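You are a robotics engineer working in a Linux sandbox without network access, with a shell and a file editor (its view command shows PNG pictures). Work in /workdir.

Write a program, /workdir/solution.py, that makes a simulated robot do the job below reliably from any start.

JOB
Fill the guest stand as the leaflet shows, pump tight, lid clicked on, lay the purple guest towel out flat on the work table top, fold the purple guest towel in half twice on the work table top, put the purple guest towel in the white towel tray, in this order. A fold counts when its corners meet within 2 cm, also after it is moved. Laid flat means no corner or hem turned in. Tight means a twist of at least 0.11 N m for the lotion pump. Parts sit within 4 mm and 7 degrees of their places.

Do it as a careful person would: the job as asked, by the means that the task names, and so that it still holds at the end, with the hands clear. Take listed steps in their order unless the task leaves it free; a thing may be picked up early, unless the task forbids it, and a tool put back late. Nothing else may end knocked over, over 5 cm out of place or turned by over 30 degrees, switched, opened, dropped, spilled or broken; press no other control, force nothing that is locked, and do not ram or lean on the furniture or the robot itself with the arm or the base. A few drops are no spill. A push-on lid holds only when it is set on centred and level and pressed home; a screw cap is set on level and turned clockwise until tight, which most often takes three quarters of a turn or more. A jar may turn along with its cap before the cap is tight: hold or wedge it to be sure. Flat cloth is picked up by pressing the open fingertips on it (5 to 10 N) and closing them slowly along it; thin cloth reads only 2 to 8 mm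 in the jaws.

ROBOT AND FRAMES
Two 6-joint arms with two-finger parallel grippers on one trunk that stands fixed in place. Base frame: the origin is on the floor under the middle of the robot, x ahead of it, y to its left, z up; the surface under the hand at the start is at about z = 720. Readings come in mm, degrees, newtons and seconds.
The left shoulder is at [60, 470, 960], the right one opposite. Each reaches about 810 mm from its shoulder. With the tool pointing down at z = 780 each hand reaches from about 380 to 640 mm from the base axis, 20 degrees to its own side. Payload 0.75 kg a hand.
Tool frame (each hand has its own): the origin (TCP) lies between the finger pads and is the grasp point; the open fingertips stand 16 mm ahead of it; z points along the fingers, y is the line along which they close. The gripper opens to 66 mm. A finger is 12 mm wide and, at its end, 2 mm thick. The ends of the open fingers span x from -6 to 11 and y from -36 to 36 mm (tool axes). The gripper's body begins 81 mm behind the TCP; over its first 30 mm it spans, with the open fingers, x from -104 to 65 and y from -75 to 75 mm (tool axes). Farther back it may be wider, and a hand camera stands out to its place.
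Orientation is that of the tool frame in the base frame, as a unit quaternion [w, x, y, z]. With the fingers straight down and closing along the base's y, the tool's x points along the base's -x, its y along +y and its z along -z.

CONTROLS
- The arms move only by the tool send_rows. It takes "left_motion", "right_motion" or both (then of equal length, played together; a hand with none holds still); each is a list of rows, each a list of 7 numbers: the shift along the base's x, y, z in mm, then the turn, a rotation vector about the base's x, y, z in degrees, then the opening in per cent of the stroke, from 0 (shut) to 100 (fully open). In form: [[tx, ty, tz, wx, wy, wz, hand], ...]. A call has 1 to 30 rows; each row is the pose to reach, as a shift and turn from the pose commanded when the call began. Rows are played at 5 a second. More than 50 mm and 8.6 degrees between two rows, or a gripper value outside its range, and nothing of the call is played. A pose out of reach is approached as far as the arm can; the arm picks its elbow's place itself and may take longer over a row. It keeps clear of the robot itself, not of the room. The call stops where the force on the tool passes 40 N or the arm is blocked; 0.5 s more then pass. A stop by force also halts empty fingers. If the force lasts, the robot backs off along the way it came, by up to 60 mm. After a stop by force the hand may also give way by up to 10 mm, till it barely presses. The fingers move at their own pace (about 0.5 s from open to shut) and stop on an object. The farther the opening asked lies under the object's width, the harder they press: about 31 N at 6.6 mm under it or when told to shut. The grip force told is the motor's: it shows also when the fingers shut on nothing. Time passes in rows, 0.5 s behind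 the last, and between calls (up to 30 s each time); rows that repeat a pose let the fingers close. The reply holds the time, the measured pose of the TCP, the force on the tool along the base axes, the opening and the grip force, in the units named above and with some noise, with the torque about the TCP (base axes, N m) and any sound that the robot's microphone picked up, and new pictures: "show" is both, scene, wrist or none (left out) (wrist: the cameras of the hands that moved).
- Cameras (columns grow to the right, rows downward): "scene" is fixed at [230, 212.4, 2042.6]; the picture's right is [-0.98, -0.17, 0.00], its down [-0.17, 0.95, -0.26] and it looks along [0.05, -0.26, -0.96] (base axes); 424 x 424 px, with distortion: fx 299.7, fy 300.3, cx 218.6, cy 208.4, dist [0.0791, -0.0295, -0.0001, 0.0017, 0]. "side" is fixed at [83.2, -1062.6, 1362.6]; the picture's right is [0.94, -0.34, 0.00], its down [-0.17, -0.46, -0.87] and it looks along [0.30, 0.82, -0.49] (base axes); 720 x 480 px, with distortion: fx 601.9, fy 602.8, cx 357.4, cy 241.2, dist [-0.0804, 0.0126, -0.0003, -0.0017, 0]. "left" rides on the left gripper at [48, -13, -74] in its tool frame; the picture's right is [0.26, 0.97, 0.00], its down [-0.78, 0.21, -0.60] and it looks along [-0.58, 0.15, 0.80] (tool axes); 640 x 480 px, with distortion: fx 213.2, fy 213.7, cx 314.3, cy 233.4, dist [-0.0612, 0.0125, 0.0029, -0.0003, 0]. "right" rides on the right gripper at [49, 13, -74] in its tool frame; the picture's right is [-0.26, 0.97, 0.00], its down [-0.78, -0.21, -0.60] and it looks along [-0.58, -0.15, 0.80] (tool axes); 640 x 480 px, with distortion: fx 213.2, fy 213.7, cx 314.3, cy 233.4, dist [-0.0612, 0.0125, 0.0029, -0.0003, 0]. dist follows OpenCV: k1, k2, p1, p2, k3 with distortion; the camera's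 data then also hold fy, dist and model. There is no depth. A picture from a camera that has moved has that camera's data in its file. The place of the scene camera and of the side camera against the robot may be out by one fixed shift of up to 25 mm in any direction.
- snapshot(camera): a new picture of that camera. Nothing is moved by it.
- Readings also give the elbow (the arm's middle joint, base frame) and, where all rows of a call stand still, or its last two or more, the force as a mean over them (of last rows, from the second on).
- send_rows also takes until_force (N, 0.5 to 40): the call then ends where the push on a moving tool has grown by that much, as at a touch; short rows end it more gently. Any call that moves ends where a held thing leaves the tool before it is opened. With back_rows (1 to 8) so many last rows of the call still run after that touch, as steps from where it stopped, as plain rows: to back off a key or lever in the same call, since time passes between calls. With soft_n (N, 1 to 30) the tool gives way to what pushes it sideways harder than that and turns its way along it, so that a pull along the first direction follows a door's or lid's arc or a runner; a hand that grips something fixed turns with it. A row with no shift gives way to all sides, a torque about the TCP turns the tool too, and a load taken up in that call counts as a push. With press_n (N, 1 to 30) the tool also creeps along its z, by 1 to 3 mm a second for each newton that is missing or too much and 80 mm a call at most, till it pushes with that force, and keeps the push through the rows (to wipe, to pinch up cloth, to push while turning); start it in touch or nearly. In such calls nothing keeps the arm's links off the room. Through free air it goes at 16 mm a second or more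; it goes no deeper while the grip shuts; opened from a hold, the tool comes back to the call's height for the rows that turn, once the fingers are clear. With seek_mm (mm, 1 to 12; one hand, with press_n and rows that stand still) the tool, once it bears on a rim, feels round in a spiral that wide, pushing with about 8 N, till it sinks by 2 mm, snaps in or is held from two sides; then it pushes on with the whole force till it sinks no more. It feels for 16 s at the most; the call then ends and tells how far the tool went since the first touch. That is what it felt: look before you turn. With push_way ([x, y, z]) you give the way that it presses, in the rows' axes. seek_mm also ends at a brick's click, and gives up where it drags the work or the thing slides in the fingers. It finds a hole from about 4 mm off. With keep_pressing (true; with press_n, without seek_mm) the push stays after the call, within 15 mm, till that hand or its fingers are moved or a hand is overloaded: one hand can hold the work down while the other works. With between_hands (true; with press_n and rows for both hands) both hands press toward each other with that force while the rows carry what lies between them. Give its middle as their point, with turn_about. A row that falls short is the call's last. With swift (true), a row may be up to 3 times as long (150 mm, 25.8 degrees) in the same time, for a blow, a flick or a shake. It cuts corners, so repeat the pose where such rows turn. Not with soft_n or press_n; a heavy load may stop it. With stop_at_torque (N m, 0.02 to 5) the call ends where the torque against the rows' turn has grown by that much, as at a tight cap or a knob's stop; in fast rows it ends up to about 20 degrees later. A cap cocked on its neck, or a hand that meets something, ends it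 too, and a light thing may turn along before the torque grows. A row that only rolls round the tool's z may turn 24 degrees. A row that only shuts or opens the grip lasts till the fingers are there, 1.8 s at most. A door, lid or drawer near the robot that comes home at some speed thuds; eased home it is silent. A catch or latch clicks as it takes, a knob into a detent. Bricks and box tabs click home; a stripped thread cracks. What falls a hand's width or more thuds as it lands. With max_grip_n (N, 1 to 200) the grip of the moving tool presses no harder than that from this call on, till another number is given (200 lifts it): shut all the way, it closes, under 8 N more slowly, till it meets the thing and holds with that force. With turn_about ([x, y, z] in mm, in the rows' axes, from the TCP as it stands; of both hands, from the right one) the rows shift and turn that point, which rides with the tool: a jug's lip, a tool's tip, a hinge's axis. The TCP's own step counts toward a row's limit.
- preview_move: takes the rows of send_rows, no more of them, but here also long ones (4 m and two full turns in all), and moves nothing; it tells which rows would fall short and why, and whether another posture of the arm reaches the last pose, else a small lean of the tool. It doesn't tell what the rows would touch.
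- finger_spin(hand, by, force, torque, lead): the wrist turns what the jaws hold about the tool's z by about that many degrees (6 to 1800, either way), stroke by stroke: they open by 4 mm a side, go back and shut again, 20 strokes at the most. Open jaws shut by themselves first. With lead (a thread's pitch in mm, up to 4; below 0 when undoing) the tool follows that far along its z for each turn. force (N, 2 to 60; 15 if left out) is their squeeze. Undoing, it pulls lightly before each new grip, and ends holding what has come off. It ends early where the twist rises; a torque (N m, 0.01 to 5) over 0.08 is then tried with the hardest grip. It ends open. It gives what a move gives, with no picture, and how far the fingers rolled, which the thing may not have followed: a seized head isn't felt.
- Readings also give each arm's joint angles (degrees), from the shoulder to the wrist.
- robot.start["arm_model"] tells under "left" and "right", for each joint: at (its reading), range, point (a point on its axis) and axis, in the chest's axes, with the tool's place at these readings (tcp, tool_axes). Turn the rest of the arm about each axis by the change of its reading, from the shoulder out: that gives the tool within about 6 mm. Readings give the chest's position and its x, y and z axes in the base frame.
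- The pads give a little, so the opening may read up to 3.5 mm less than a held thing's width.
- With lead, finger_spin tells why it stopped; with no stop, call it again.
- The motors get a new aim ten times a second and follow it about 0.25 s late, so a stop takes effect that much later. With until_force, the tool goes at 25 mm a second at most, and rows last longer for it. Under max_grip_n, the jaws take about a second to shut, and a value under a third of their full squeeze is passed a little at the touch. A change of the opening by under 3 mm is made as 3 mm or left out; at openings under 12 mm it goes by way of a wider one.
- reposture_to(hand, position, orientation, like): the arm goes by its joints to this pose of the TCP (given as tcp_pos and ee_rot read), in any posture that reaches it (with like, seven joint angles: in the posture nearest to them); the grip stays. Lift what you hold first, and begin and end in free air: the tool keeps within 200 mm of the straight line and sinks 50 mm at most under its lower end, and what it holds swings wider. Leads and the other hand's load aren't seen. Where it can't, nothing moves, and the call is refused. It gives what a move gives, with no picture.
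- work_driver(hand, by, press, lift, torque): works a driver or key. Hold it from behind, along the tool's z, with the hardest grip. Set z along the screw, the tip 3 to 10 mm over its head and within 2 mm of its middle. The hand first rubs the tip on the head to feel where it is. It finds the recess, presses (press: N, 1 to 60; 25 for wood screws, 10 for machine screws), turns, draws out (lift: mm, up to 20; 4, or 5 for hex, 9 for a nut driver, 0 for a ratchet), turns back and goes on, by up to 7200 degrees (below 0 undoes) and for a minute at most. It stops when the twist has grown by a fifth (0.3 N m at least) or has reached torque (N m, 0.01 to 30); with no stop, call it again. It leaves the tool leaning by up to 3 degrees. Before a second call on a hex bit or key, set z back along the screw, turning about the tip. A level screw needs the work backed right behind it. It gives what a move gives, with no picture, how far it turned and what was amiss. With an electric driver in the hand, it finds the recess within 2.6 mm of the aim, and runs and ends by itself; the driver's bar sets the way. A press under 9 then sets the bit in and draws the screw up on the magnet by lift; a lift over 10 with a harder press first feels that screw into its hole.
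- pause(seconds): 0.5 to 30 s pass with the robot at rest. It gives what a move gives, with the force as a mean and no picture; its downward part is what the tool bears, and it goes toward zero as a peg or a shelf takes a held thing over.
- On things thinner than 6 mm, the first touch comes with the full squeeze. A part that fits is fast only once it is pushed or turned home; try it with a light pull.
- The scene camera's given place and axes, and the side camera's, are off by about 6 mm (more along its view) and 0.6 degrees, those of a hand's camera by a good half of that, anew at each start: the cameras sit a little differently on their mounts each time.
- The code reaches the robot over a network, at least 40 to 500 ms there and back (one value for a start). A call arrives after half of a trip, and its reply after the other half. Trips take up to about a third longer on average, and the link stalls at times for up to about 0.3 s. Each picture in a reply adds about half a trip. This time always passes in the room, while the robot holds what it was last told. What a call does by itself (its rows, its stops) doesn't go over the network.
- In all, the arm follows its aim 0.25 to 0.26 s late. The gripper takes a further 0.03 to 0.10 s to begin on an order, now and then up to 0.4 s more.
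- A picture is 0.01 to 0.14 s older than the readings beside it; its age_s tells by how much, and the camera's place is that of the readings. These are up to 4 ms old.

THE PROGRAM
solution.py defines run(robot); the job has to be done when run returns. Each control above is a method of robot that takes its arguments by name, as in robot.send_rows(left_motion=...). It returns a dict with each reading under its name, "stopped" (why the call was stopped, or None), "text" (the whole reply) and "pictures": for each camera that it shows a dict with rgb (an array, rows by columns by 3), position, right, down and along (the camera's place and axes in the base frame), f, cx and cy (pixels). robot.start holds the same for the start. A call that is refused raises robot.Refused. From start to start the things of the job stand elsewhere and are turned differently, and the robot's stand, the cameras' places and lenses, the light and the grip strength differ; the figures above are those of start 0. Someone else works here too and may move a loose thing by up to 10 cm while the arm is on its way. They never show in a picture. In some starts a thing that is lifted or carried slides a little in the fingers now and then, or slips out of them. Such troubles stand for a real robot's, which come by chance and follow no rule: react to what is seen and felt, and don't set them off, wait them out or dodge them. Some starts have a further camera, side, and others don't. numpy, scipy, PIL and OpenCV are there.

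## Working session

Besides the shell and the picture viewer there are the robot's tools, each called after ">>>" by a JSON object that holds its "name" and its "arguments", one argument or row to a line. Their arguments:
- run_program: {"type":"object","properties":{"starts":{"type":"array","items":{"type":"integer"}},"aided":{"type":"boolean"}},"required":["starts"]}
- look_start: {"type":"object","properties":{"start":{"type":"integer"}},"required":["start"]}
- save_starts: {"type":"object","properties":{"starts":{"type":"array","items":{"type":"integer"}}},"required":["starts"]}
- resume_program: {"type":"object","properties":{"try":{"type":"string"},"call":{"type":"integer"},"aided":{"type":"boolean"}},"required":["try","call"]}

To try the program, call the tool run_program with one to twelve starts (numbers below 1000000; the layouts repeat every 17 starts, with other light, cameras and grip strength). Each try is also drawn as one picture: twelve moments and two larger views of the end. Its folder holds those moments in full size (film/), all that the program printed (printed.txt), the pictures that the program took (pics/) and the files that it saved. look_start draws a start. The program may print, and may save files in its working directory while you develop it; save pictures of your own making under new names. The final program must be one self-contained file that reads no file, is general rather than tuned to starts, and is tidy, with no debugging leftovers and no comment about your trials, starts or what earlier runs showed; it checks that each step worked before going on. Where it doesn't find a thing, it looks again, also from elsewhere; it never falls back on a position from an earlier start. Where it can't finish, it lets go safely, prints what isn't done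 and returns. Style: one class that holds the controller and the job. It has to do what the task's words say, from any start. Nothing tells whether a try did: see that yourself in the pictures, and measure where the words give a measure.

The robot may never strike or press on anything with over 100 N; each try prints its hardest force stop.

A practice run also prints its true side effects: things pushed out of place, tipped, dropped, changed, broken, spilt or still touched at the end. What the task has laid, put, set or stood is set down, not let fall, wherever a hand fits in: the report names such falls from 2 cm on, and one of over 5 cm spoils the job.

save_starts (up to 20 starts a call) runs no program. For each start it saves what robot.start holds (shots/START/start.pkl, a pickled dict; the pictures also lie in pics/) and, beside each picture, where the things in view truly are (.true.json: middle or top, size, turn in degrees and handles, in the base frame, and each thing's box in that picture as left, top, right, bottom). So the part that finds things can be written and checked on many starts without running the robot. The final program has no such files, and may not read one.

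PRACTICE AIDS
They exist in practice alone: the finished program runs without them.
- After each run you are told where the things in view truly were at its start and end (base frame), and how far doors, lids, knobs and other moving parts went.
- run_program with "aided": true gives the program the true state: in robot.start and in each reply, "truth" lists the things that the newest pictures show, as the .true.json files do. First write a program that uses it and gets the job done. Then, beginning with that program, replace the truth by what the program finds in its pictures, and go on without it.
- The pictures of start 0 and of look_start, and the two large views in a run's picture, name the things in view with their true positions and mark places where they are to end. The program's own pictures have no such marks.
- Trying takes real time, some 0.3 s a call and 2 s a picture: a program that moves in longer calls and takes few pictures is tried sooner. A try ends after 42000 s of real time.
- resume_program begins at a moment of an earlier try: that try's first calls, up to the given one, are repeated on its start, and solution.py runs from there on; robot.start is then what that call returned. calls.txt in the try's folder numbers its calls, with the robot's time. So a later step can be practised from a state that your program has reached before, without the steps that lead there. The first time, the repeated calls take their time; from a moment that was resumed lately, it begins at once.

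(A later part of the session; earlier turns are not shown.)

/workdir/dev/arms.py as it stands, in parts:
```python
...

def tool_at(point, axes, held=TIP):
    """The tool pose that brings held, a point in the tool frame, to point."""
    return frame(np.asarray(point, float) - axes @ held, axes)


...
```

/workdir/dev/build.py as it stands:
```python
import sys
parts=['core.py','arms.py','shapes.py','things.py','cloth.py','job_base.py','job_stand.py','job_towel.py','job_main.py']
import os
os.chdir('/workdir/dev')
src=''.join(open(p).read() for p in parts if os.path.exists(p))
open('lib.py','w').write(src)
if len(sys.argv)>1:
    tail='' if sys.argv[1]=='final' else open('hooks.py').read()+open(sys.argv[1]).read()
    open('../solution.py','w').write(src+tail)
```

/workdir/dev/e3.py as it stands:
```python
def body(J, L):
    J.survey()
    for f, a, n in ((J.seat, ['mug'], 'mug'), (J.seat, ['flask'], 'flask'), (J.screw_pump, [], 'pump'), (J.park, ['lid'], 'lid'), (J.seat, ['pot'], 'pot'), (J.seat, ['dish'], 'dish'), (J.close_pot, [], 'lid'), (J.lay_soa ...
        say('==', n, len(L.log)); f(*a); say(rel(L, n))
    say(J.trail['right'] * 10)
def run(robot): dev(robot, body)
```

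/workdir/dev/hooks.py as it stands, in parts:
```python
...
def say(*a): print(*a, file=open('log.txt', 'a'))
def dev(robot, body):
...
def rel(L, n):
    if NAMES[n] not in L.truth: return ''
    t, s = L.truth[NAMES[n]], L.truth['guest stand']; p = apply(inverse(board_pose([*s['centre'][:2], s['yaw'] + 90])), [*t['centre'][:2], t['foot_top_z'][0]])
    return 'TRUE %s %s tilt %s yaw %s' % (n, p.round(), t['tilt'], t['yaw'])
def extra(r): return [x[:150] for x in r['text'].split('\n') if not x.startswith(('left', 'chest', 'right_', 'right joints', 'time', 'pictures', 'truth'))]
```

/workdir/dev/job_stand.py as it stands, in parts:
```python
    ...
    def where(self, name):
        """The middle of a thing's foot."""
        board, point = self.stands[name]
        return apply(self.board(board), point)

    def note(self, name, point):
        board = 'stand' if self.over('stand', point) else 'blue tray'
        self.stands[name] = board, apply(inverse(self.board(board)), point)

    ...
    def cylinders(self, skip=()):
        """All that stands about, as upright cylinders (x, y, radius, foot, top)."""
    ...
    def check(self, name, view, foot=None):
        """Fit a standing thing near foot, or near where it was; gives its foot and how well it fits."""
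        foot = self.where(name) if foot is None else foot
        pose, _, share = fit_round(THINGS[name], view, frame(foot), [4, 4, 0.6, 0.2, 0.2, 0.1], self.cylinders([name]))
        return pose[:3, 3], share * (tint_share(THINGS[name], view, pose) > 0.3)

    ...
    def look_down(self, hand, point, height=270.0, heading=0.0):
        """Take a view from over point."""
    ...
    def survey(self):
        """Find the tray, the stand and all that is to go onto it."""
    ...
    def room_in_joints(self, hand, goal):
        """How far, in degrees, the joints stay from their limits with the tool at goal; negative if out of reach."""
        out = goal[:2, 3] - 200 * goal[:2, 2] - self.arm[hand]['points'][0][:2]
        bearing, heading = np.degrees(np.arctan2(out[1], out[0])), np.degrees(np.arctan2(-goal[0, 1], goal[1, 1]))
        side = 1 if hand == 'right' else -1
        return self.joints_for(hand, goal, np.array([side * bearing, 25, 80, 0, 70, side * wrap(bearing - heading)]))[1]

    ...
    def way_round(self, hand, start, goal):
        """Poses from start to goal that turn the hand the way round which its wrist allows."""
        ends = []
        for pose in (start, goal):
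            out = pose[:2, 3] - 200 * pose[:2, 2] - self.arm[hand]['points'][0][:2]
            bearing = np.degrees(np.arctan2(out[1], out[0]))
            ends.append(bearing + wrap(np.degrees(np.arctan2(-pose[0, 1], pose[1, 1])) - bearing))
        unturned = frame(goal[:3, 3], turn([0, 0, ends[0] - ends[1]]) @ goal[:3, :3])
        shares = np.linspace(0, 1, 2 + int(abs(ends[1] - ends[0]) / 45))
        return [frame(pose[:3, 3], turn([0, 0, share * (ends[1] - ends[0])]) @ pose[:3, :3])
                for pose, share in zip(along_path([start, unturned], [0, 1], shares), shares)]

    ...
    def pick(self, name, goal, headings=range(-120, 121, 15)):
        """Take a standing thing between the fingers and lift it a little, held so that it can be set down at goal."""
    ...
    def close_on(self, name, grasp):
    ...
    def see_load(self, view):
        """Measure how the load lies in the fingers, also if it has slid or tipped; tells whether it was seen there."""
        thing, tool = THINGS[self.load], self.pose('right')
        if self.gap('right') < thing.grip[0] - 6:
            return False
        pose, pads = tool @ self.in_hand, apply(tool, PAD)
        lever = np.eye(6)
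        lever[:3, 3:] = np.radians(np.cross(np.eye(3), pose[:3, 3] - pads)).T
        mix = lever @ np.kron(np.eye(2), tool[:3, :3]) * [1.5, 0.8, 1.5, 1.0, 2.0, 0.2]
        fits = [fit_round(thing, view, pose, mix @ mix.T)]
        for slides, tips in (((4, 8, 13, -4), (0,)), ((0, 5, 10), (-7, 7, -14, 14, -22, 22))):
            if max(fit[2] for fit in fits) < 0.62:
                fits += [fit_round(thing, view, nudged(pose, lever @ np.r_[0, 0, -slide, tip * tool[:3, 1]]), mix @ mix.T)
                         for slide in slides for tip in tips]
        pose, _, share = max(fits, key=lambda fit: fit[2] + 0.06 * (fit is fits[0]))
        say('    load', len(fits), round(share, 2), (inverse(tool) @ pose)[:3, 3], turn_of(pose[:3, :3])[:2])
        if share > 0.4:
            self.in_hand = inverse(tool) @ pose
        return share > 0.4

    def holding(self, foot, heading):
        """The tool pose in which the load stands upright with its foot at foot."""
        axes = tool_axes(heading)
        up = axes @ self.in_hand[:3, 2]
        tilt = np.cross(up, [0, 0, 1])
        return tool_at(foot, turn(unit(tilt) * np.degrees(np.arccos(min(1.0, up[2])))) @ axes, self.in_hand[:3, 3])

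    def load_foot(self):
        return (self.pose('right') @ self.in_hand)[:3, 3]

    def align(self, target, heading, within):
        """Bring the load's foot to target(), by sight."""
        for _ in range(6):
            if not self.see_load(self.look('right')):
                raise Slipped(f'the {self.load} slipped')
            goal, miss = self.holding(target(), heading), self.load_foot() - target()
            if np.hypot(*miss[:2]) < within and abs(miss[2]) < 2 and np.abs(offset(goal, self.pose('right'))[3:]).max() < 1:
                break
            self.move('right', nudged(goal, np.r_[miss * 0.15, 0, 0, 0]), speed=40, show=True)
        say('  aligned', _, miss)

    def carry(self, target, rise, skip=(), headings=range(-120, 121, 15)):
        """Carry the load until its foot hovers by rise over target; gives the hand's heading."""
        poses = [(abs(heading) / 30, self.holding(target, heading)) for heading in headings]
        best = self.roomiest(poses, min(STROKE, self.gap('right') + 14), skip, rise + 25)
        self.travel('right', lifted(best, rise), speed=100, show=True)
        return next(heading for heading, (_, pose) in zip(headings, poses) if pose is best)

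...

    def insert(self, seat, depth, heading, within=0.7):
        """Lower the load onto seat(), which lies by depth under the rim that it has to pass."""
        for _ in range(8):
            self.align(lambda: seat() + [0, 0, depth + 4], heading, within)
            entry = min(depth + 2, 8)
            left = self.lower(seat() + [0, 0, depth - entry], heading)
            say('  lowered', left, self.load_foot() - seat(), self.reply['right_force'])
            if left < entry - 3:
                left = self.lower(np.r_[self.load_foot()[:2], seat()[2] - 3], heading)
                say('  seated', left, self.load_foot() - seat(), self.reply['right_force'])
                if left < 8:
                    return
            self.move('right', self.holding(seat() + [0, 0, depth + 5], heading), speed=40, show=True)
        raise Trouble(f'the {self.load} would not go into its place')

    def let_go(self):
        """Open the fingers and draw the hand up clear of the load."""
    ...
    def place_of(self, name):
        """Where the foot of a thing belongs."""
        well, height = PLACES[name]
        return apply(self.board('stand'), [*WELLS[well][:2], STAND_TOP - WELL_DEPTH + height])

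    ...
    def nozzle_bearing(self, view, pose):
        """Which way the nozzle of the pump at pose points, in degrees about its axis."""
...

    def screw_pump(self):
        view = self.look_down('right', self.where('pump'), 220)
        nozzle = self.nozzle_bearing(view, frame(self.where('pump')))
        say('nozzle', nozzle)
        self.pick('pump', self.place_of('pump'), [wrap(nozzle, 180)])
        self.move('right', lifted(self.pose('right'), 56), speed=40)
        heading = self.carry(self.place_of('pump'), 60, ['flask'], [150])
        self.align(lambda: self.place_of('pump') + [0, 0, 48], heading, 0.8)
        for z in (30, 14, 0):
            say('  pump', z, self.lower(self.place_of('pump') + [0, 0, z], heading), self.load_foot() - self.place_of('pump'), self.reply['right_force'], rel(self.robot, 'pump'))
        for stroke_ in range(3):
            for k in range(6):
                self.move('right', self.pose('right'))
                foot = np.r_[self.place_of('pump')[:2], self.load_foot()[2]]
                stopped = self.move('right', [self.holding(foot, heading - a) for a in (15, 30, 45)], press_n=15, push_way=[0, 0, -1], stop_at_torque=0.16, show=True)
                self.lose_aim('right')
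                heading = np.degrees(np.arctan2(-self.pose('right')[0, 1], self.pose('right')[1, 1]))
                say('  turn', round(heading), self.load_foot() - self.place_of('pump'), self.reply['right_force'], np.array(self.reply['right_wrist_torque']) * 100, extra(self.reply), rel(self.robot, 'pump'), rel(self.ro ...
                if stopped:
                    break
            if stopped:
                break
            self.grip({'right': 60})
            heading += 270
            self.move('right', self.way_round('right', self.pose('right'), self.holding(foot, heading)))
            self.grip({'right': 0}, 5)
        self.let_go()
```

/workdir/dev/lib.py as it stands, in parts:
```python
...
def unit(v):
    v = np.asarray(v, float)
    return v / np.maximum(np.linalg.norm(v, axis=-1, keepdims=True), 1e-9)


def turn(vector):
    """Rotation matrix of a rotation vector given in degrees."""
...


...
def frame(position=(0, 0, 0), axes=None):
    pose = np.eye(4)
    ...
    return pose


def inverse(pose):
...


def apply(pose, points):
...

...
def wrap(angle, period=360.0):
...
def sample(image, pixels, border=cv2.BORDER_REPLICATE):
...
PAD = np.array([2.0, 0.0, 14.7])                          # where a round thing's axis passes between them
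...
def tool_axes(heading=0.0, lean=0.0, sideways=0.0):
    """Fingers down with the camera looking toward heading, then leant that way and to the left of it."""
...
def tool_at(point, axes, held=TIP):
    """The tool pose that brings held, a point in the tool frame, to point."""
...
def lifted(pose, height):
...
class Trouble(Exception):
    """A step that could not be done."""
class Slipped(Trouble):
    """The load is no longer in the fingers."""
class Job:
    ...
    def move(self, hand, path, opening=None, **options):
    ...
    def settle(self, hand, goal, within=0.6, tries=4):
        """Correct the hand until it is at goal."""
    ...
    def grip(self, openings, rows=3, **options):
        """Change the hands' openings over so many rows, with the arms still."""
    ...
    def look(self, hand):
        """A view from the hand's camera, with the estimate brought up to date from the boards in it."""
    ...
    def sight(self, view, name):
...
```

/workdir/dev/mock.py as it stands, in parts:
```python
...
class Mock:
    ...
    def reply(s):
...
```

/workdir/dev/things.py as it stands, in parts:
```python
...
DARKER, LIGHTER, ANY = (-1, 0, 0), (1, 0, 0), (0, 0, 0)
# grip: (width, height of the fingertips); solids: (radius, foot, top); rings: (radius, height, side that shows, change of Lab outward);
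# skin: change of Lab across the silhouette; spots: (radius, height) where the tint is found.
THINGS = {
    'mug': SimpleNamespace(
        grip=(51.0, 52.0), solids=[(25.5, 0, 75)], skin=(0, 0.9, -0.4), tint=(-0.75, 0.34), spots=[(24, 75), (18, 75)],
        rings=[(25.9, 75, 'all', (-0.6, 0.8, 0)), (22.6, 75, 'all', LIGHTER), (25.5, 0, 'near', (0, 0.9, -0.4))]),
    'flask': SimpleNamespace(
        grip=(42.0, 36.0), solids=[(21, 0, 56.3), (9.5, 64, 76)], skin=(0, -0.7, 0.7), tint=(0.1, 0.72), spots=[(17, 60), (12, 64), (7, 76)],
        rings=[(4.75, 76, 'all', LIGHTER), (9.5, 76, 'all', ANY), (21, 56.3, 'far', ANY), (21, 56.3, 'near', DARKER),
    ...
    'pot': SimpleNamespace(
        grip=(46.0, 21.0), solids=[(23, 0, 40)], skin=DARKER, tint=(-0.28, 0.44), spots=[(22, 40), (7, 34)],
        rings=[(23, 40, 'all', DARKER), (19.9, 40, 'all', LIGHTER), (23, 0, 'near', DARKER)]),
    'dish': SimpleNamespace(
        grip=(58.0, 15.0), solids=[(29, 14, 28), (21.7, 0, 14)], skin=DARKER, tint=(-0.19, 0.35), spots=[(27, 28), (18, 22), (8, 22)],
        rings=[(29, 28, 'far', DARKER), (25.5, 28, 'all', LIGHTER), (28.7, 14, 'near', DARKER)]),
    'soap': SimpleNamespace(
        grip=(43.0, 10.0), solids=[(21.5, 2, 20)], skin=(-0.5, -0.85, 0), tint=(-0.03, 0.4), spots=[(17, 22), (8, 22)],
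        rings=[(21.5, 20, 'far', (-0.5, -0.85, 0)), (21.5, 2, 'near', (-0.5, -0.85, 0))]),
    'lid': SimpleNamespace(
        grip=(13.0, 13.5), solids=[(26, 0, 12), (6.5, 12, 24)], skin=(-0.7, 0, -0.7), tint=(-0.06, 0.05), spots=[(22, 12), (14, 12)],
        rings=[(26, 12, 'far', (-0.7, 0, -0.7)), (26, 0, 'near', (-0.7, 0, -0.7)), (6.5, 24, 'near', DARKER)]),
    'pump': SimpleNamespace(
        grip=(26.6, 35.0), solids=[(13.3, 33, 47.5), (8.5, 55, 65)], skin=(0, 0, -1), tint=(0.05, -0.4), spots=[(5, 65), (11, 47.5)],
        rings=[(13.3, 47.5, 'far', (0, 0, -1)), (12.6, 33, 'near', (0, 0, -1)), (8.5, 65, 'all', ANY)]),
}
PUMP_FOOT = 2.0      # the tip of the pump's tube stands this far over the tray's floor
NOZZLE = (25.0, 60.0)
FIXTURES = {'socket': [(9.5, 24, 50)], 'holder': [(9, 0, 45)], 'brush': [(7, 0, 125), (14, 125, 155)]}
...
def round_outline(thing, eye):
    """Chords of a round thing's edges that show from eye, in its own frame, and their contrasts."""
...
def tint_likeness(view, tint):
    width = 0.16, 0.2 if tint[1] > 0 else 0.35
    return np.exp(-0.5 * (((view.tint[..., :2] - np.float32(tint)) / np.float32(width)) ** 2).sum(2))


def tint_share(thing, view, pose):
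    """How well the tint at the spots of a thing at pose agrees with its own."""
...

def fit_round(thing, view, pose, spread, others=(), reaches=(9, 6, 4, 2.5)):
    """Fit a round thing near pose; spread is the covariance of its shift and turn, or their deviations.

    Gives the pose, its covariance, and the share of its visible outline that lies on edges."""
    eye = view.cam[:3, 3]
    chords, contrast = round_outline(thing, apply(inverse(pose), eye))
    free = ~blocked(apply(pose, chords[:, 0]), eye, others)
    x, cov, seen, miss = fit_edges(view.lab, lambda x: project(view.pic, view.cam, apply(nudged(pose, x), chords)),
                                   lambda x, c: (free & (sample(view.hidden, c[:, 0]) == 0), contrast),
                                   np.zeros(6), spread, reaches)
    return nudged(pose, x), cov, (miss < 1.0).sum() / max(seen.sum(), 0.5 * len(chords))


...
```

```bash
cd /workdir/dev && python3 - <<'E'
s=open('things.py').read()
for a,b in (("tint=(-0.75, 0.34)","tint=(-0.78, 0.28, 0.2, 0.2)"),("tint=(0.1, 0.72)","tint=(0.09, 0.64, 0.14, 0.24)"),("tint=(-0.28, 0.44)","tint=(-0.22, 0.39, 0.15, 0.16)"),
            ("tint=(-0.19, 0.35)","tint=(-0.16, 0.33, 0.14, 0.16)"),("tint=(-0.03, 0.4)","tint=(0.08, 0.37, 0.22, 0.16)"),("tint=(-0.06, 0.05)","tint=(-0.04, 0.04, 0.14, 0.16)"),("tint=(0.05, -0.4)","tint=(0.07, -0.36, 0.18, 0.32)")):
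    assert a in s; s=s.replace(a,b)
s=s.replace("""    width = 0.16, 0.2 if tint[1] > 0 else 0.35
    return np.exp(-0.5 * (((view.tint[..., :2] - np.float32(tint)) / np.float32(width)) ** 2).sum(2))""","""    return np.exp(-0.5 * (((view.tint[..., :2] - np.float32(tint[:2])) / np.float32(tint[2:])) ** 2).sum(2))""")
s=s.replace("spots: (radius, height) where the tint is found.","tint: redness, blueness and their spreads, found at spots: (radius, height).")
s=s.replace("PUMP_FOOT = 2.0 ","TUBE = SimpleNamespace(solids=[(2.7, 0, 12)], skin=DARKER, rings=[(2.7, 0, 'near', DARKER)] * 2)\nPUMP_FOOT = 2.0 ")
s=s.replace("def fit_round(thing, view, pose, spread, others=(), reaches=(9, 6, 4, 2.5)):","def fit_round(thing, view, pose, spread, others=(), reaches=(9, 6, 4, 2.5), hidden=None):")
s=s.replace("""    eye = view.cam[:3, 3]
    chords, contrast = round_outline(thing, apply(inverse(pose), eye))""","""    eye, hidden = view.cam[:3, 3], view.hidden if hidden is None else hidden
    chords, contrast = round_outline(thing, apply(inverse(pose), eye))""").replace("(free & (sample(view.hidden, c[:, 0]) == 0), contrast),\n                                   np.zeros(6)","(free & (sample(hidden, c[:, 0]) == 0), contrast),\n                                   np.zeros(6)")
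open('things.py','w').write(s)
s=open('job_stand.py').read()
s=s.replace("""        pose, _, share = fit_round(THINGS[name], view, frame(foot), [4, 4, 0.6, 0.2, 0.2, 0.1], self.cylinders([name]))
        return pose[:3, 3], share * (tint_share(THINGS[name], view, pose) > 0.3)""","""        pose, _, share = fit_round(THINGS[name], view, frame(foot), [4, 4, 0.6, 0.2, 0.2, 0.1], self.cylinders([name]),
                                   hidden=view.covered)
        return pose[:3, 3], share * (tint_share(THINGS[name], view, pose) > 0.25)""")
s=s.replace("""        if share > 0.4:
            self.in_hand = inverse(tool) @ pose
        return share > 0.4
""","""        if share > 0.4 and self.load == 'pump':
            x, y, z = pose[:3, 3]
            tip, _, seen = fit_round(TUBE, view, pose, [1.5, 1.5, 0.1, 0.1, 0.1, 0.1], [(x, y, 13.3, z + 33, z + 47.5)], (5, 3, 2))
            say('    tip', round(seen, 2), tip[:3, 3] - pose[:3, 3])
            if seen > 0.6:
                swing = np.degrees(np.cross(tip[:3, 3] - pose[:3, 3], pose[:3, 2]) / 45)
                pose = frame(tip[:3, 3], turn(swing) @ pose[:3, :3])
        if share > 0.4:
            self.in_hand = inverse(tool) @ pose
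        return share > 0.4
""")
s=s.replace("""    def align(self, target, heading, within):
        \"\"\"Bring the load's foot to target(), by sight.\"\"\"
        for _ in range(6):
            if not self.see_load(self.look('right')):
                raise Slipped(f'the {self.load} slipped')
""","""    def align(self, target, heading, within, under=None):
        \"\"\"Bring the load's foot to target(), by sight; under is the thing that it is to go onto.\"\"\"
        for _ in range(6):
            view = self.look('right')
            if not self.see_load(view):
                raise Slipped(f'the {self.load} slipped')
            if under:
                foot, share = self.check(under, view)
                say('    under', round(share, 2), foot - self.where(under))
                if share > 0.3 and np.linalg.norm(foot - self.where(under)) < 3:
                    self.note(under, np.r_[foot[:2], self.where(under)[2]])
""")
s=s.replace("def insert(self, seat, depth, heading, within=0.7):","def insert(self, seat, depth, heading, within=0.7, under=None):").replace("[0, 0, depth + 4], heading, within)","[0, 0, depth + 4], heading, within, under)")
a=s.index("    def screw_pump(self):")
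s=s[:a]+'''    def screw_pump(self):
        view = self.look_down('right', self.where('pump'), 220)
        nozzle = self.nozzle_bearing(view, frame(self.where('pump')))
        self.pick('pump', self.place_of('pump'), [wrap(nozzle, 180)])
        self.move('right', lifted(self.pose('right'), 56), speed=40)
        neck = lambda: self.where('flask') + [0, 0, 39]
        heading = self.carry(neck(), 50, ['flask'], [160])
        self.insert(neck, 37, heading, 0.7, 'flask')
        self.move('right', self.pose('right'))
        self.grip({'right': 40})
        say('rest', rel(self.robot, 'pump'))
        self.load = None
        foot = neck()
        self.move('right', tool_at(foot + [0, 0, 35], tool_axes(heading), PAD))
        self.settle('right', tool_at(foot + [0, 0, 35], tool_axes(heading), PAD))
        for stroke_, press in enumerate((4, 10)):
            self.grip({'right': 0}, 5)
            self.load = 'pump'
            self.in_hand = inverse(self.pose('right')) @ frame(foot)
            out = unit(np.r_[foot[:2] - self.arm['right']['points'][0][:2], 0])
            for k in range(9):
                goal = foot + press * (np.array([0, 0, -1]) - 0.45 * out)
                stopped = self.move('right', [self.holding(goal, heading - a) for a in (0, 15, 30)], touch=True, stop_at_torque=0.25, show=True)
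                heading = np.degrees(np.arctan2(-self.pose('right')[0, 1], self.pose('right')[1, 1]))
                say('  turn', round(heading), self.load_foot() - foot, self.reply['right_force'], np.array(self.reply['right_wrist_torque']) * 100, extra(self.reply), rel(self.robot, 'pump'), rel(self.robot, 'flask'))
                if stopped:
                    break
            self.move('right', self.pose('right'))
            self.grip({'right': 62})
            self.load = None
            heading += 180 * ((170 - heading) // 180)
            self.move('right', self.way_round('right', self.pose('right'), tool_at(foot + [0, 0, 35], tool_axes(heading), PAD)), show=True)
            say('rest', rel(self.robot, 'pump'))
        self.move('right', lifted(self.pose('right'), 60), show=True)
'''
open('job_stand.py','w').write(s)
open('e4.py','w').write('''def body(J, L):
    J.survey()
    for f, a, n in ((J.seat, ['flask'], 'flask'), (J.screw_pump, [], 'pump')):
        say('==', n, len(L.log)); f(*a); say(rel(L, n))
def run(robot): dev(robot, body)
''')
E
python3 build.py e4.py
```

```text
(no output)
```

>>> {"name": "run_program", "arguments": {
  "starts": [0],
  "aided": true
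}}

```text
start 0: the program ran to its end; ended at 142 s after 61 calls; force stops 0; side effects: none; picture: runs/014_start0/film.png
truly, at the start (base frame, mm): guest stand middle [510.0, -390.0, 745.0], turned -90.0 degrees; round soap dish middle [369.0, -325.0, 739.0], turned -94.0 degrees; round rose soap middle [304.0, -321.0, 736.0], turned -94.0 degrees; tooth mug middle [365.0, -398.0, 763.0], turned -94.0 degrees; guest toothbrush middle [263.0, -408.0, 736.0], turned -4.0 degrees; lotion flask middle [301.0, -378.0, 763.0], turned -94.0 degrees; cotton wool pot middle [302.0, -439.0, 745.0], turned -94.0 degrees; lotion pump middle [351.0, -479.0, 759.0], turned -94.0 degrees; wooden pot lid middle [478.0, -442.0, 756.0], turned -90.0 degrees; purple guest towel middle [426.0, -70.0, 739.0], its own corners [[344.0, 19.0, 724.0], [419.0, -93.0, 723.0], [344.0, -180.0, 723.0], [556.0, -42.0, 723.0]], 30% lying open; work table top top [600.0, -38.0, 720.0], turned -90.0 degrees; guest towel tray top [456.0, 278.0, 725.0], turned -85.0 degrees; toiletries tray middle [317.0, -397.0, 745.0], turned -94.0 degrees; white towel tray middle [456.0, 278.0, 735.0], turned -85.0 degrees
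truly, at the end (base frame, mm): guest stand middle [509.0, -390.0, 745.0], turned -89.0 degrees; round soap dish middle [369.0, -325.0, 739.0], turned -94.0 degrees; round rose soap middle [304.0, -321.0, 736.0], turned -94.0 degrees; tooth mug middle [365.0, -398.0, 763.0], turned -94.0 degrees; guest toothbrush middle [263.0, -408.0, 736.0], turned -4.0 degrees; lotion flask middle [531.0, -317.0, 772.0], turned -115.0 degrees; cotton wool pot middle [302.0, -439.0, 745.0], turned -94.0 degrees; lotion pump middle [521.0, -319.0, 800.0], turned -39.0 degrees; wooden pot lid middle [477.0, -442.0, 756.0], turned -89.0 degrees; purple guest towel middle [426.0, -70.0, 739.0], its own corners [[344.0, 19.0, 724.0], [419.0, -93.0, 723.0], [344.0, -180.0, 723.0], [556.0, -42.0, 723.0]], 30% lying open; work table top top [600.0, -38.0, 720.0], turned -90.0 degrees; guest towel tray top [456.0, 278.0, 725.0], turned -85.0 degrees; toiletries tray middle [317.0, -397.0, 745.0], turned -94.0 degrees; guest stand leaflet middle [872.0, -249.0, 853.0], turned -94.0 degrees; white towel tray middle [456.0, 278.0, 735.0], turned -85.0 degrees
```

```bash
cd /workdir && for s in 0; do sed -n '/== pump/,$p' runs/014_start$s/log.txt | sed 's/TRUE //g' | cut -c1-320; done
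```

```text
== pump 14
    load 1 0.76 [ 2.5 -0.1 50.7] [-2.8 -0.2]
    tip 0.62 [0.7 1.2 0. ]
    under 0.67 [-0.3 -0.5 -0.1]
    load 1 0.65 [ 2.5 -1.7 50.9] [-0.   0.3]
    tip 0.94 [-1.5 -0.7  0. ]
    under 0.6 [ 0.   0.1 -0. ]
    load 1 0.76 [ 1.3 -0.4 51.4] [-1.1 -0.3]
    tip 1.0 [-0.6  0.   0. ]
    under 0.59 [ 0.3 -0.3 -0.1]
    load 1 0.81 [ 0.9 -0.4 51.7] [-0.7 -0.1]
    tip 1.0 [ 0.1 -0.2 -0. ]
    under 0.62 [-0.2  0.2 -0.1]
  aligned 3 [ 0.4 -0.1 -1. ]
  lowered -0.14535284024191242 [-2.  -1.2 28.9] [-4.6, -2.0, -0.8]
  seated 4.676535813753958 [ 1.2 -0.1  1.7] [6.5, 2.1, 5.2]
rest pump [34. 67. 49.] tilt 0 yaw 65.0
  turn 130 [ 0.1  0.2 -0.7] [4.9, 0.2, 2.4] [ 8. -5.  2.] [] pump [32. 66. 49.] tilt 0 yaw 35.0 flask [29. 70. 10.] tilt 0 yaw -49.0
  turn 100 [ 0.4  0.4 -1. ] [3.2, 1.0, 1.7] [ 2. -1.  4.] [] pump [30. 65. 48.] tilt 0 yaw 5.0 flask [30. 70. 10.] tilt 0 yaw -50.0
  turn 71 [-0.3 -0.6 -0.9] [2.8, 1.1, 0.8] [ 5.  0. -2.] [] pump [27. 64. 48.] tilt 0 yaw -25.0 flask [29. 69. 10.] tilt 0 yaw -69.0
  turn 41 [-1.5 -0.8 -0.8] [-4.0, -1.9, 0.2] [  3. -24.   2.] [] pump [24. 66. 48.] tilt 1 yaw -55.0 flask [29. 69. 10.] tilt 1 yaw -81.0
  turn 11 [-2.7 -0.3  0.2] [-6.7, -1.5, -0.5] [ 13. -22.   3.] [] pump [22. 69. 49.] tilt 2 yaw -85.0 flask [28. 69. 11.] tilt 2 yaw -92.0
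  turn -19 [-2.6  1.1 -0.5] [-5.6, 0.9, 0.0] [  6. -22.   3.] [] pump [22. 73. 48.] tilt 2 yaw -115.0 flask [28. 70. 10.] tilt 2 yaw -118.0
  turn -48 [-2.   2.1 -1. ] [-0.9, -0.5, 1.1] [ 10. -21.   3.] [] pump [25. 75. 48.] tilt 2 yaw -145.0 flask [28. 70. 10.] tilt 2 yaw -118.0
  turn -78 [-1.2  2.4 -1.2] [2.0, 1.7, -0.3] [ 4. -2.  1.] [] pump [28. 77. 47.] tilt 2 yaw -175.0 flask [28. 70. 10.] tilt 2 yaw -119.0
  turn -108 [-1.1  0.5 -1.3] [2.9, 0.4, 0.2] [-10.  -2.   8.] [] pump [30. 74. 48.] tilt 0 yaw 155.0 flask [28. 69. 11.] tilt 0 yaw -122.0
rest pump [32. 74. 47.] tilt 0 yaw 155.0
  turn 43 [-0.6  0.1 -1.3] [3.1, 0.5, 7.8] [ 3. -1.  5.] [] pump [34. 72. 47.] tilt 0 yaw 124.0 flask [30. 69. 10.] tilt 0 yaw -123.0
  turn 13 [-2.2 -0.8 -1.2] [-3.6, -1.2, 3.4] [4. 3. 3.] [] pump [34. 68. 47.] tilt 0 yaw 94.0 flask [29. 69. 10.] tilt 0 yaw -137.0
  turn -17 [-2.  -0.7 -1.8] [-4.8, -1.0, 4.8] [ -3. -16.   5.] [] pump [34. 66. 47.] tilt 0 yaw 64.0 flask [29. 69. 10.] tilt 0 yaw -138.0
  turn -46 [-2.1 -0.1 -2.1] [-1.1, -0.5, 3.9] [-2. -8. -3.] [] pump [32. 64. 46.] tilt 0 yaw 35.0 flask [29. 70. 10.] tilt 0 yaw -138.0
  turn -76 [-2.5  0.4 -2.2] [-4.3, -0.7, 3.6] [  5. -20.   1.] [] pump [30. 63. 46.] tilt 0 yaw 5.0 flask [29. 70. 10.] tilt 0 yaw -139.0
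  turn -106 [-2.2  0.8 -2.4] [-3.3, -1.0, 4.8] [  2. -13.  -1.] [] pump [27. 65. 46.] tilt 0 yaw -25.0 flask [29. 70. 10.] tilt 0 yaw -139.0
  turn -135 [-1.9  1.1 -2.8] [-5.6, -1.9, 4.0] [  3. -29.   1.] [] pump [25. 67. 46.] tilt 0 yaw -54.0 flask [29. 70. 10.] tilt 0 yaw -140.0
  turn -159 [-1.5  1.4 -3.1] [2.9, 0.9, 7.2] [ -4. -28.  10.] ['right hand out of reach, approached as far as the arm can: row 7 (row 7: joint 6 at its end (1 is at the shoulder); short by 1.0 mm and 4.0 degrees)'] pump [25. 69. 45.] tilt 0 yaw -78.0 flask [30. 69. 10.] tilt 0 yaw -140.0
  turn -160 [-1.5  1.8 -3.5] [2.1, 1.7, 15.1] [-16.  -5.  10.] ['right hand out of reach, approached as far as the arm can: row 4 (row 4: joint 6 at its end (1 is at the shoulder); short by 3.0 mm and 7.0 degrees)'] pump [24. 69. 45.] tilt 0 yaw -80.0 flask [30. 69. 10.] tilt 0 yaw -140.0
rest pump [13. 71. 44.] tilt 13 yaw -39.0
pump [13. 71. 44.] tilt 13 yaw -39.0
```

```bash
cd /workdir/dev && python3 - <<'E'
s=open('job_stand.py').read()
a=s.index("    def screw_pump(self):")
s=s[:a]+'''    def heading(self, hand='right'):
        return heading_of(self.pose(hand))

    def bearing(self, hand, point):
        """The direction of a point from the hand's shoulder."""
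        out = point[:2] - self.arm[hand]['points'][0][:2]
        return np.degrees(np.arctan2(out[1], out[0]))

    def pressing(self, hand, point, depth):
        """Where to aim so that the soft arm presses straight down on point, as hard as depth gives."""
        return point - depth * (turn([0, 0, self.bearing(hand, point)]) @ [0.33, 0, 1])

    def set_pump(self):
        """Take the pump from its holder and hang it into the flask."""
        view = self.look_down('right', self.where('pump'), 220)
        self.pick('pump', self.place_of('pump'), [wrap(self.nozzle_bearing(view, frame(self.where('pump'))), 180)])
        self.move('right', lifted(self.pose('right'), 56), speed=40)
        heading = self.carry(self.where('flask') + [0, 0, PUMP_LOOSE], 50, ['flask'])
        self.insert(lambda: self.where('flask') + [0, 0, PUMP_LOOSE], 76 - PUMP_LOOSE, heading, 0.7, 'flask')
        self.let_go()

    def see_pump(self):
        """Measure the pump on the flask; gives how high it sits and where its nozzle points."""
        view = self.look('right')
        pose, _, share = fit_round(THINGS['pump'], view, frame(self.where('pump')), [2, 2, 2, 0.3, 0.3, 0.1])
        say('  pump seen', round(share, 2), pose[:3, 3] - self.place_of('flask'), rel(self.robot, 'pump'), rel(self.robot, 'flask'))
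        if share > 0.4:
            self.note('pump', pose[:3, 3])
        return self.where('pump')[2] - self.place_of('flask')[2], self.nozzle_bearing(view, frame(self.where('pump')))

    def take_collar(self, nozzle, highest):
        """Grip the pump's collar, clear of the nozzle, with a heading of highest at most."""
        heading = highest - max(0.0, (highest - nozzle + 25) % 180 - 50)
        grasp = tool_at(self.where('pump') + [0, 0, THINGS['pump'].grip[1] + 1], tool_axes(heading), PAD)
        self.move('right', self.way_round('right', self.pose('right'), lifted(grasp, 38)) + [grasp], 46, speed=80, show=True)
        self.see_pump()
        if not self.close_on('pump', tool_at(self.where('pump') + [0, 0, THINGS['pump'].grip[1] + 1], grasp[:3, :3], PAD)):
            raise Trouble('the pump could not be gripped')
        self.in_hand[1, 3] = 0
        return heading

    def twist(self, heading, by, depth, torque):
        """Turn the pump clockwise while pressing it down; gives the new heading and whether the torque was reached."""
        foot = np.r_[self.where('pump')[:2], self.load_foot()[2]]
        goal = self.pressing('right', foot, depth)
        stopped = self.move('right', [self.holding(goal, heading - a) for a in np.linspace(0, by, int(2 + by / 10))],
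                            touch=True, stop_at_torque=torque, show=True)
        heading += wrap(self.heading() - heading + by / 2) - by / 2
        say('  turn', round(heading), self.load_foot() - self.place_of('flask'), self.reply['right_force'], np.array(self.reply['right_wrist_torque']) * 100, extra(self.reply), rel(self.robot, 'pump'), rel(self.robot, 'flask'))
        return heading, bool(stopped)

    def screw_pump(self):
        self.set_pump()
        middle, stops = self.bearing('right', self.where('flask')), 0
        for _ in range(5):
            height, nozzle = self.see_pump()
            heading = self.take_collar(nozzle, middle + 158)
            while heading > middle - 150:
                heading, stopped = self.twist(heading, min(60, heading - middle + 158), (12, 22, 22, 30, 30)[stops], (0.15, 0.15, 0.25, 0.35, 0.6)[stops])
                stops += stopped
                if stops > 4:
                    break
            self.let_go()
            if stops > 4:
                break
        self.see_pump()
'''
s=s.replace("""        out = goal[:2, 3] - 200 * goal[:2, 2] - self.arm[hand]['points'][0][:2]
        bearing, heading = np.degrees(np.arctan2(out[1], out[0])), np.degrees(np.arctan2(-goal[0, 1], goal[1, 1]))
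""","""        bearing, heading = self.bearing(hand, goal[:3, 3] - 200 * goal[:3, 2]), heading_of(goal)
""")
s=s.replace("""        ends = []
        for pose in (start, goal):
            out = pose[:2, 3] - 200 * pose[:2, 2] - self.arm[hand]['points'][0][:2]
            bearing = np.degrees(np.arctan2(out[1], out[0]))
            ends.append(bearing + wrap(np.degrees(np.arctan2(-pose[0, 1], pose[1, 1])) - bearing))
""","""        bearings = [self.bearing(hand, pose[:3, 3] - 200 * pose[:3, 2]) for pose in (start, goal)]
        ends = [bearing + wrap(heading_of(pose) - bearing) for bearing, pose in zip(bearings, (start, goal))]
""")
open('job_stand.py','w').write(s)
s=open('arms.py').read()
s=s.replace("def tool_at(",'''def heading_of(pose):
    return np.degrees(np.arctan2(-pose[0, 1], pose[1, 1]))


def tool_at(''')
open('arms.py','w').write(s)
s=open('things.py').read()
s=s.replace("NOZZLE = (25.0, 60.0)","PUMP_LOOSE = 39.0    # and this far over the flask's foot before it is screwed down\nNOZZLE = (25.0, 60.0)")
open('things.py','w').write(s)
E
python3 build.py e4.py
```

```text
(no output)
```

>>> {"name": "run_program", "arguments": {
  "starts": [0,6],
  "aided": true
}}

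```text
start 0: the program ran to its end; ended at 187 s after 70 calls; force stops 0; side effects: guest bottle is still touched; picture: runs/015_start0/film.png
truly, at the start (base frame, mm): guest stand middle [510.0, -390.0, 745.0], turned -90.0 degrees; round soap dish middle [369.0, -325.0, 739.0], turned -94.0 degrees; round rose soap middle [304.0, -321.0, 736.0], turned -94.0 degrees; tooth mug middle [365.0, -398.0, 763.0], turned -94.0 degrees; guest toothbrush middle [263.0, -408.0, 736.0], turned -4.0 degrees; lotion flask middle [301.0, -378.0, 763.0], turned -94.0 degrees; cotton wool pot middle [302.0, -439.0, 745.0], turned -94.0 degrees; lotion pump middle [351.0, -479.0, 759.0], turned -94.0 degrees; wooden pot lid middle [478.0, -442.0, 756.0], turned -90.0 degrees; purple guest towel middle [426.0, -70.0, 739.0], its own corners [[344.0, 19.0, 724.0], [419.0, -93.0, 723.0], [344.0, -180.0, 723.0], [556.0, -42.0, 723.0]], 30% lying open; work table top top [600.0, -38.0, 720.0], turned -90.0 degrees; guest towel tray top [456.0, 278.0, 725.0], turned -85.0 degrees; toiletries tray middle [317.0, -397.0, 745.0], turned -94.0 degrees; white towel tray middle [456.0, 278.0, 735.0], turned -85.0 degrees
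truly, at the end (base frame, mm): guest stand middle [512.0, -388.0, 745.0], turned -91.0 degrees; round soap dish middle [369.0, -325.0, 739.0], turned -94.0 degrees; round rose soap middle [304.0, -321.0, 736.0], turned -94.0 degrees; tooth mug middle [365.0, -398.0, 763.0], turned -94.0 degrees; guest toothbrush middle [263.0, -408.0, 736.0], turned -4.0 degrees; lotion flask middle [545.0, -318.0, 768.0], turned 62.0 degrees; cotton wool pot middle [302.0, -439.0, 745.0], turned -94.0 degrees; lotion pump middle [540.0, -318.0, 800.0], turned -82.0 degrees; wooden pot lid middle [479.0, -440.0, 756.0], turned -91.0 degrees; purple guest towel middle [426.0, -70.0, 739.0], its own corners [[344.0, 19.0, 724.0], [419.0, -93.0, 723.0], [344.0, -180.0, 723.0], [556.0, -42.0, 723.0]], 30% lying open; work table top top [600.0, -38.0, 720.0], turned -90.0 degrees; guest towel tray top [456.0, 278.0, 725.0], turned -85.0 degrees; toiletries tray middle [317.0, -397.0, 745.0], turned -94.0 degrees; guest stand leaflet middle [872.0, -249.0, 853.0], turned -94.0 degrees; white towel tray middle [456.0, 278.0, 735.0], turned -85.0 degrees
CRASH Trouble('the pump could not be gripped')

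start 6: the program ran to its end; ended at 283 s after 102 calls; force stops 0; side effects: none; picture: runs/015_start6/film.png
truly, at the start (base frame, mm): guest stand middle [560.0, -390.0, 745.0], turned -90.0 degrees; round soap dish middle [416.0, -316.0, 739.0], turned -89.0 degrees; round rose soap middle [351.0, -317.0, 736.0], turned -89.0 degrees; tooth mug middle [419.0, -389.0, 763.0], turned -89.0 degrees; guest toothbrush middle [318.0, -409.0, 736.0], turned 1.0 degrees; lotion flask middle [354.0, -374.0, 763.0], turned -89.0 degrees; cotton wool pot middle [360.0, -435.0, 745.0], turned -89.0 degrees; lotion pump middle [412.0, -471.0, 759.0], turned -89.0 degrees; wooden pot lid middle [528.0, -442.0, 756.0], turned -90.0 degrees; purple guest towel middle [476.0, -70.0, 739.0], its own corners [[394.0, 19.0, 724.0], [469.0, -93.0, 723.0], [394.0, -180.0, 723.0], [606.0, -42.0, 723.0]], 30% lying open; work table top top [650.0, -38.0, 720.0], turned -90.0 degrees; guest towel tray top [455.0, 297.0, 725.0], turned -102.0 degrees; toiletries tray middle [371.0, -392.0, 745.0], turned -89.0 degrees; white towel tray middle [455.0, 297.0, 735.0], turned -102.0 degrees
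truly, at the end (base frame, mm): guest stand middle [560.0, -390.0, 745.0], turned -90.0 degrees; round soap dish middle [416.0, -316.0, 739.0], turned -89.0 degrees; round rose soap middle [351.0, -317.0, 736.0], turned -89.0 degrees; tooth mug middle [419.0, -389.0, 763.0], turned -89.0 degrees; guest toothbrush middle [318.0, -408.0, 736.0], turned 1.0 degrees; lotion flask middle [591.0, -319.0, 768.0], turned 145.0 degrees; cotton wool pot middle [360.0, -435.0, 745.0], turned -89.0 degrees; lotion pump middle [596.0, -317.0, 796.0], turned 115.0 degrees; wooden pot lid middle [528.0, -441.0, 756.0], turned -90.0 degrees; purple guest towel middle [476.0, -70.0, 739.0], its own corners [[394.0, 19.0, 724.0], [469.0, -93.0, 723.0], [394.0, -180.0, 723.0], [606.0, -42.0, 723.0]], 30% lying open; work table top top [650.0, -38.0, 720.0], turned -90.0 degrees; guest towel tray top [455.0, 297.0, 725.0], turned -102.0 degrees; toiletries tray middle [371.0, -392.0, 745.0], turned -89.0 degrees; guest stand leaflet middle [928.0, -230.0, 853.0], turned -92.0 degrees; white towel tray middle [455.0, 297.0, 735.0], turned -102.0 degrees
```

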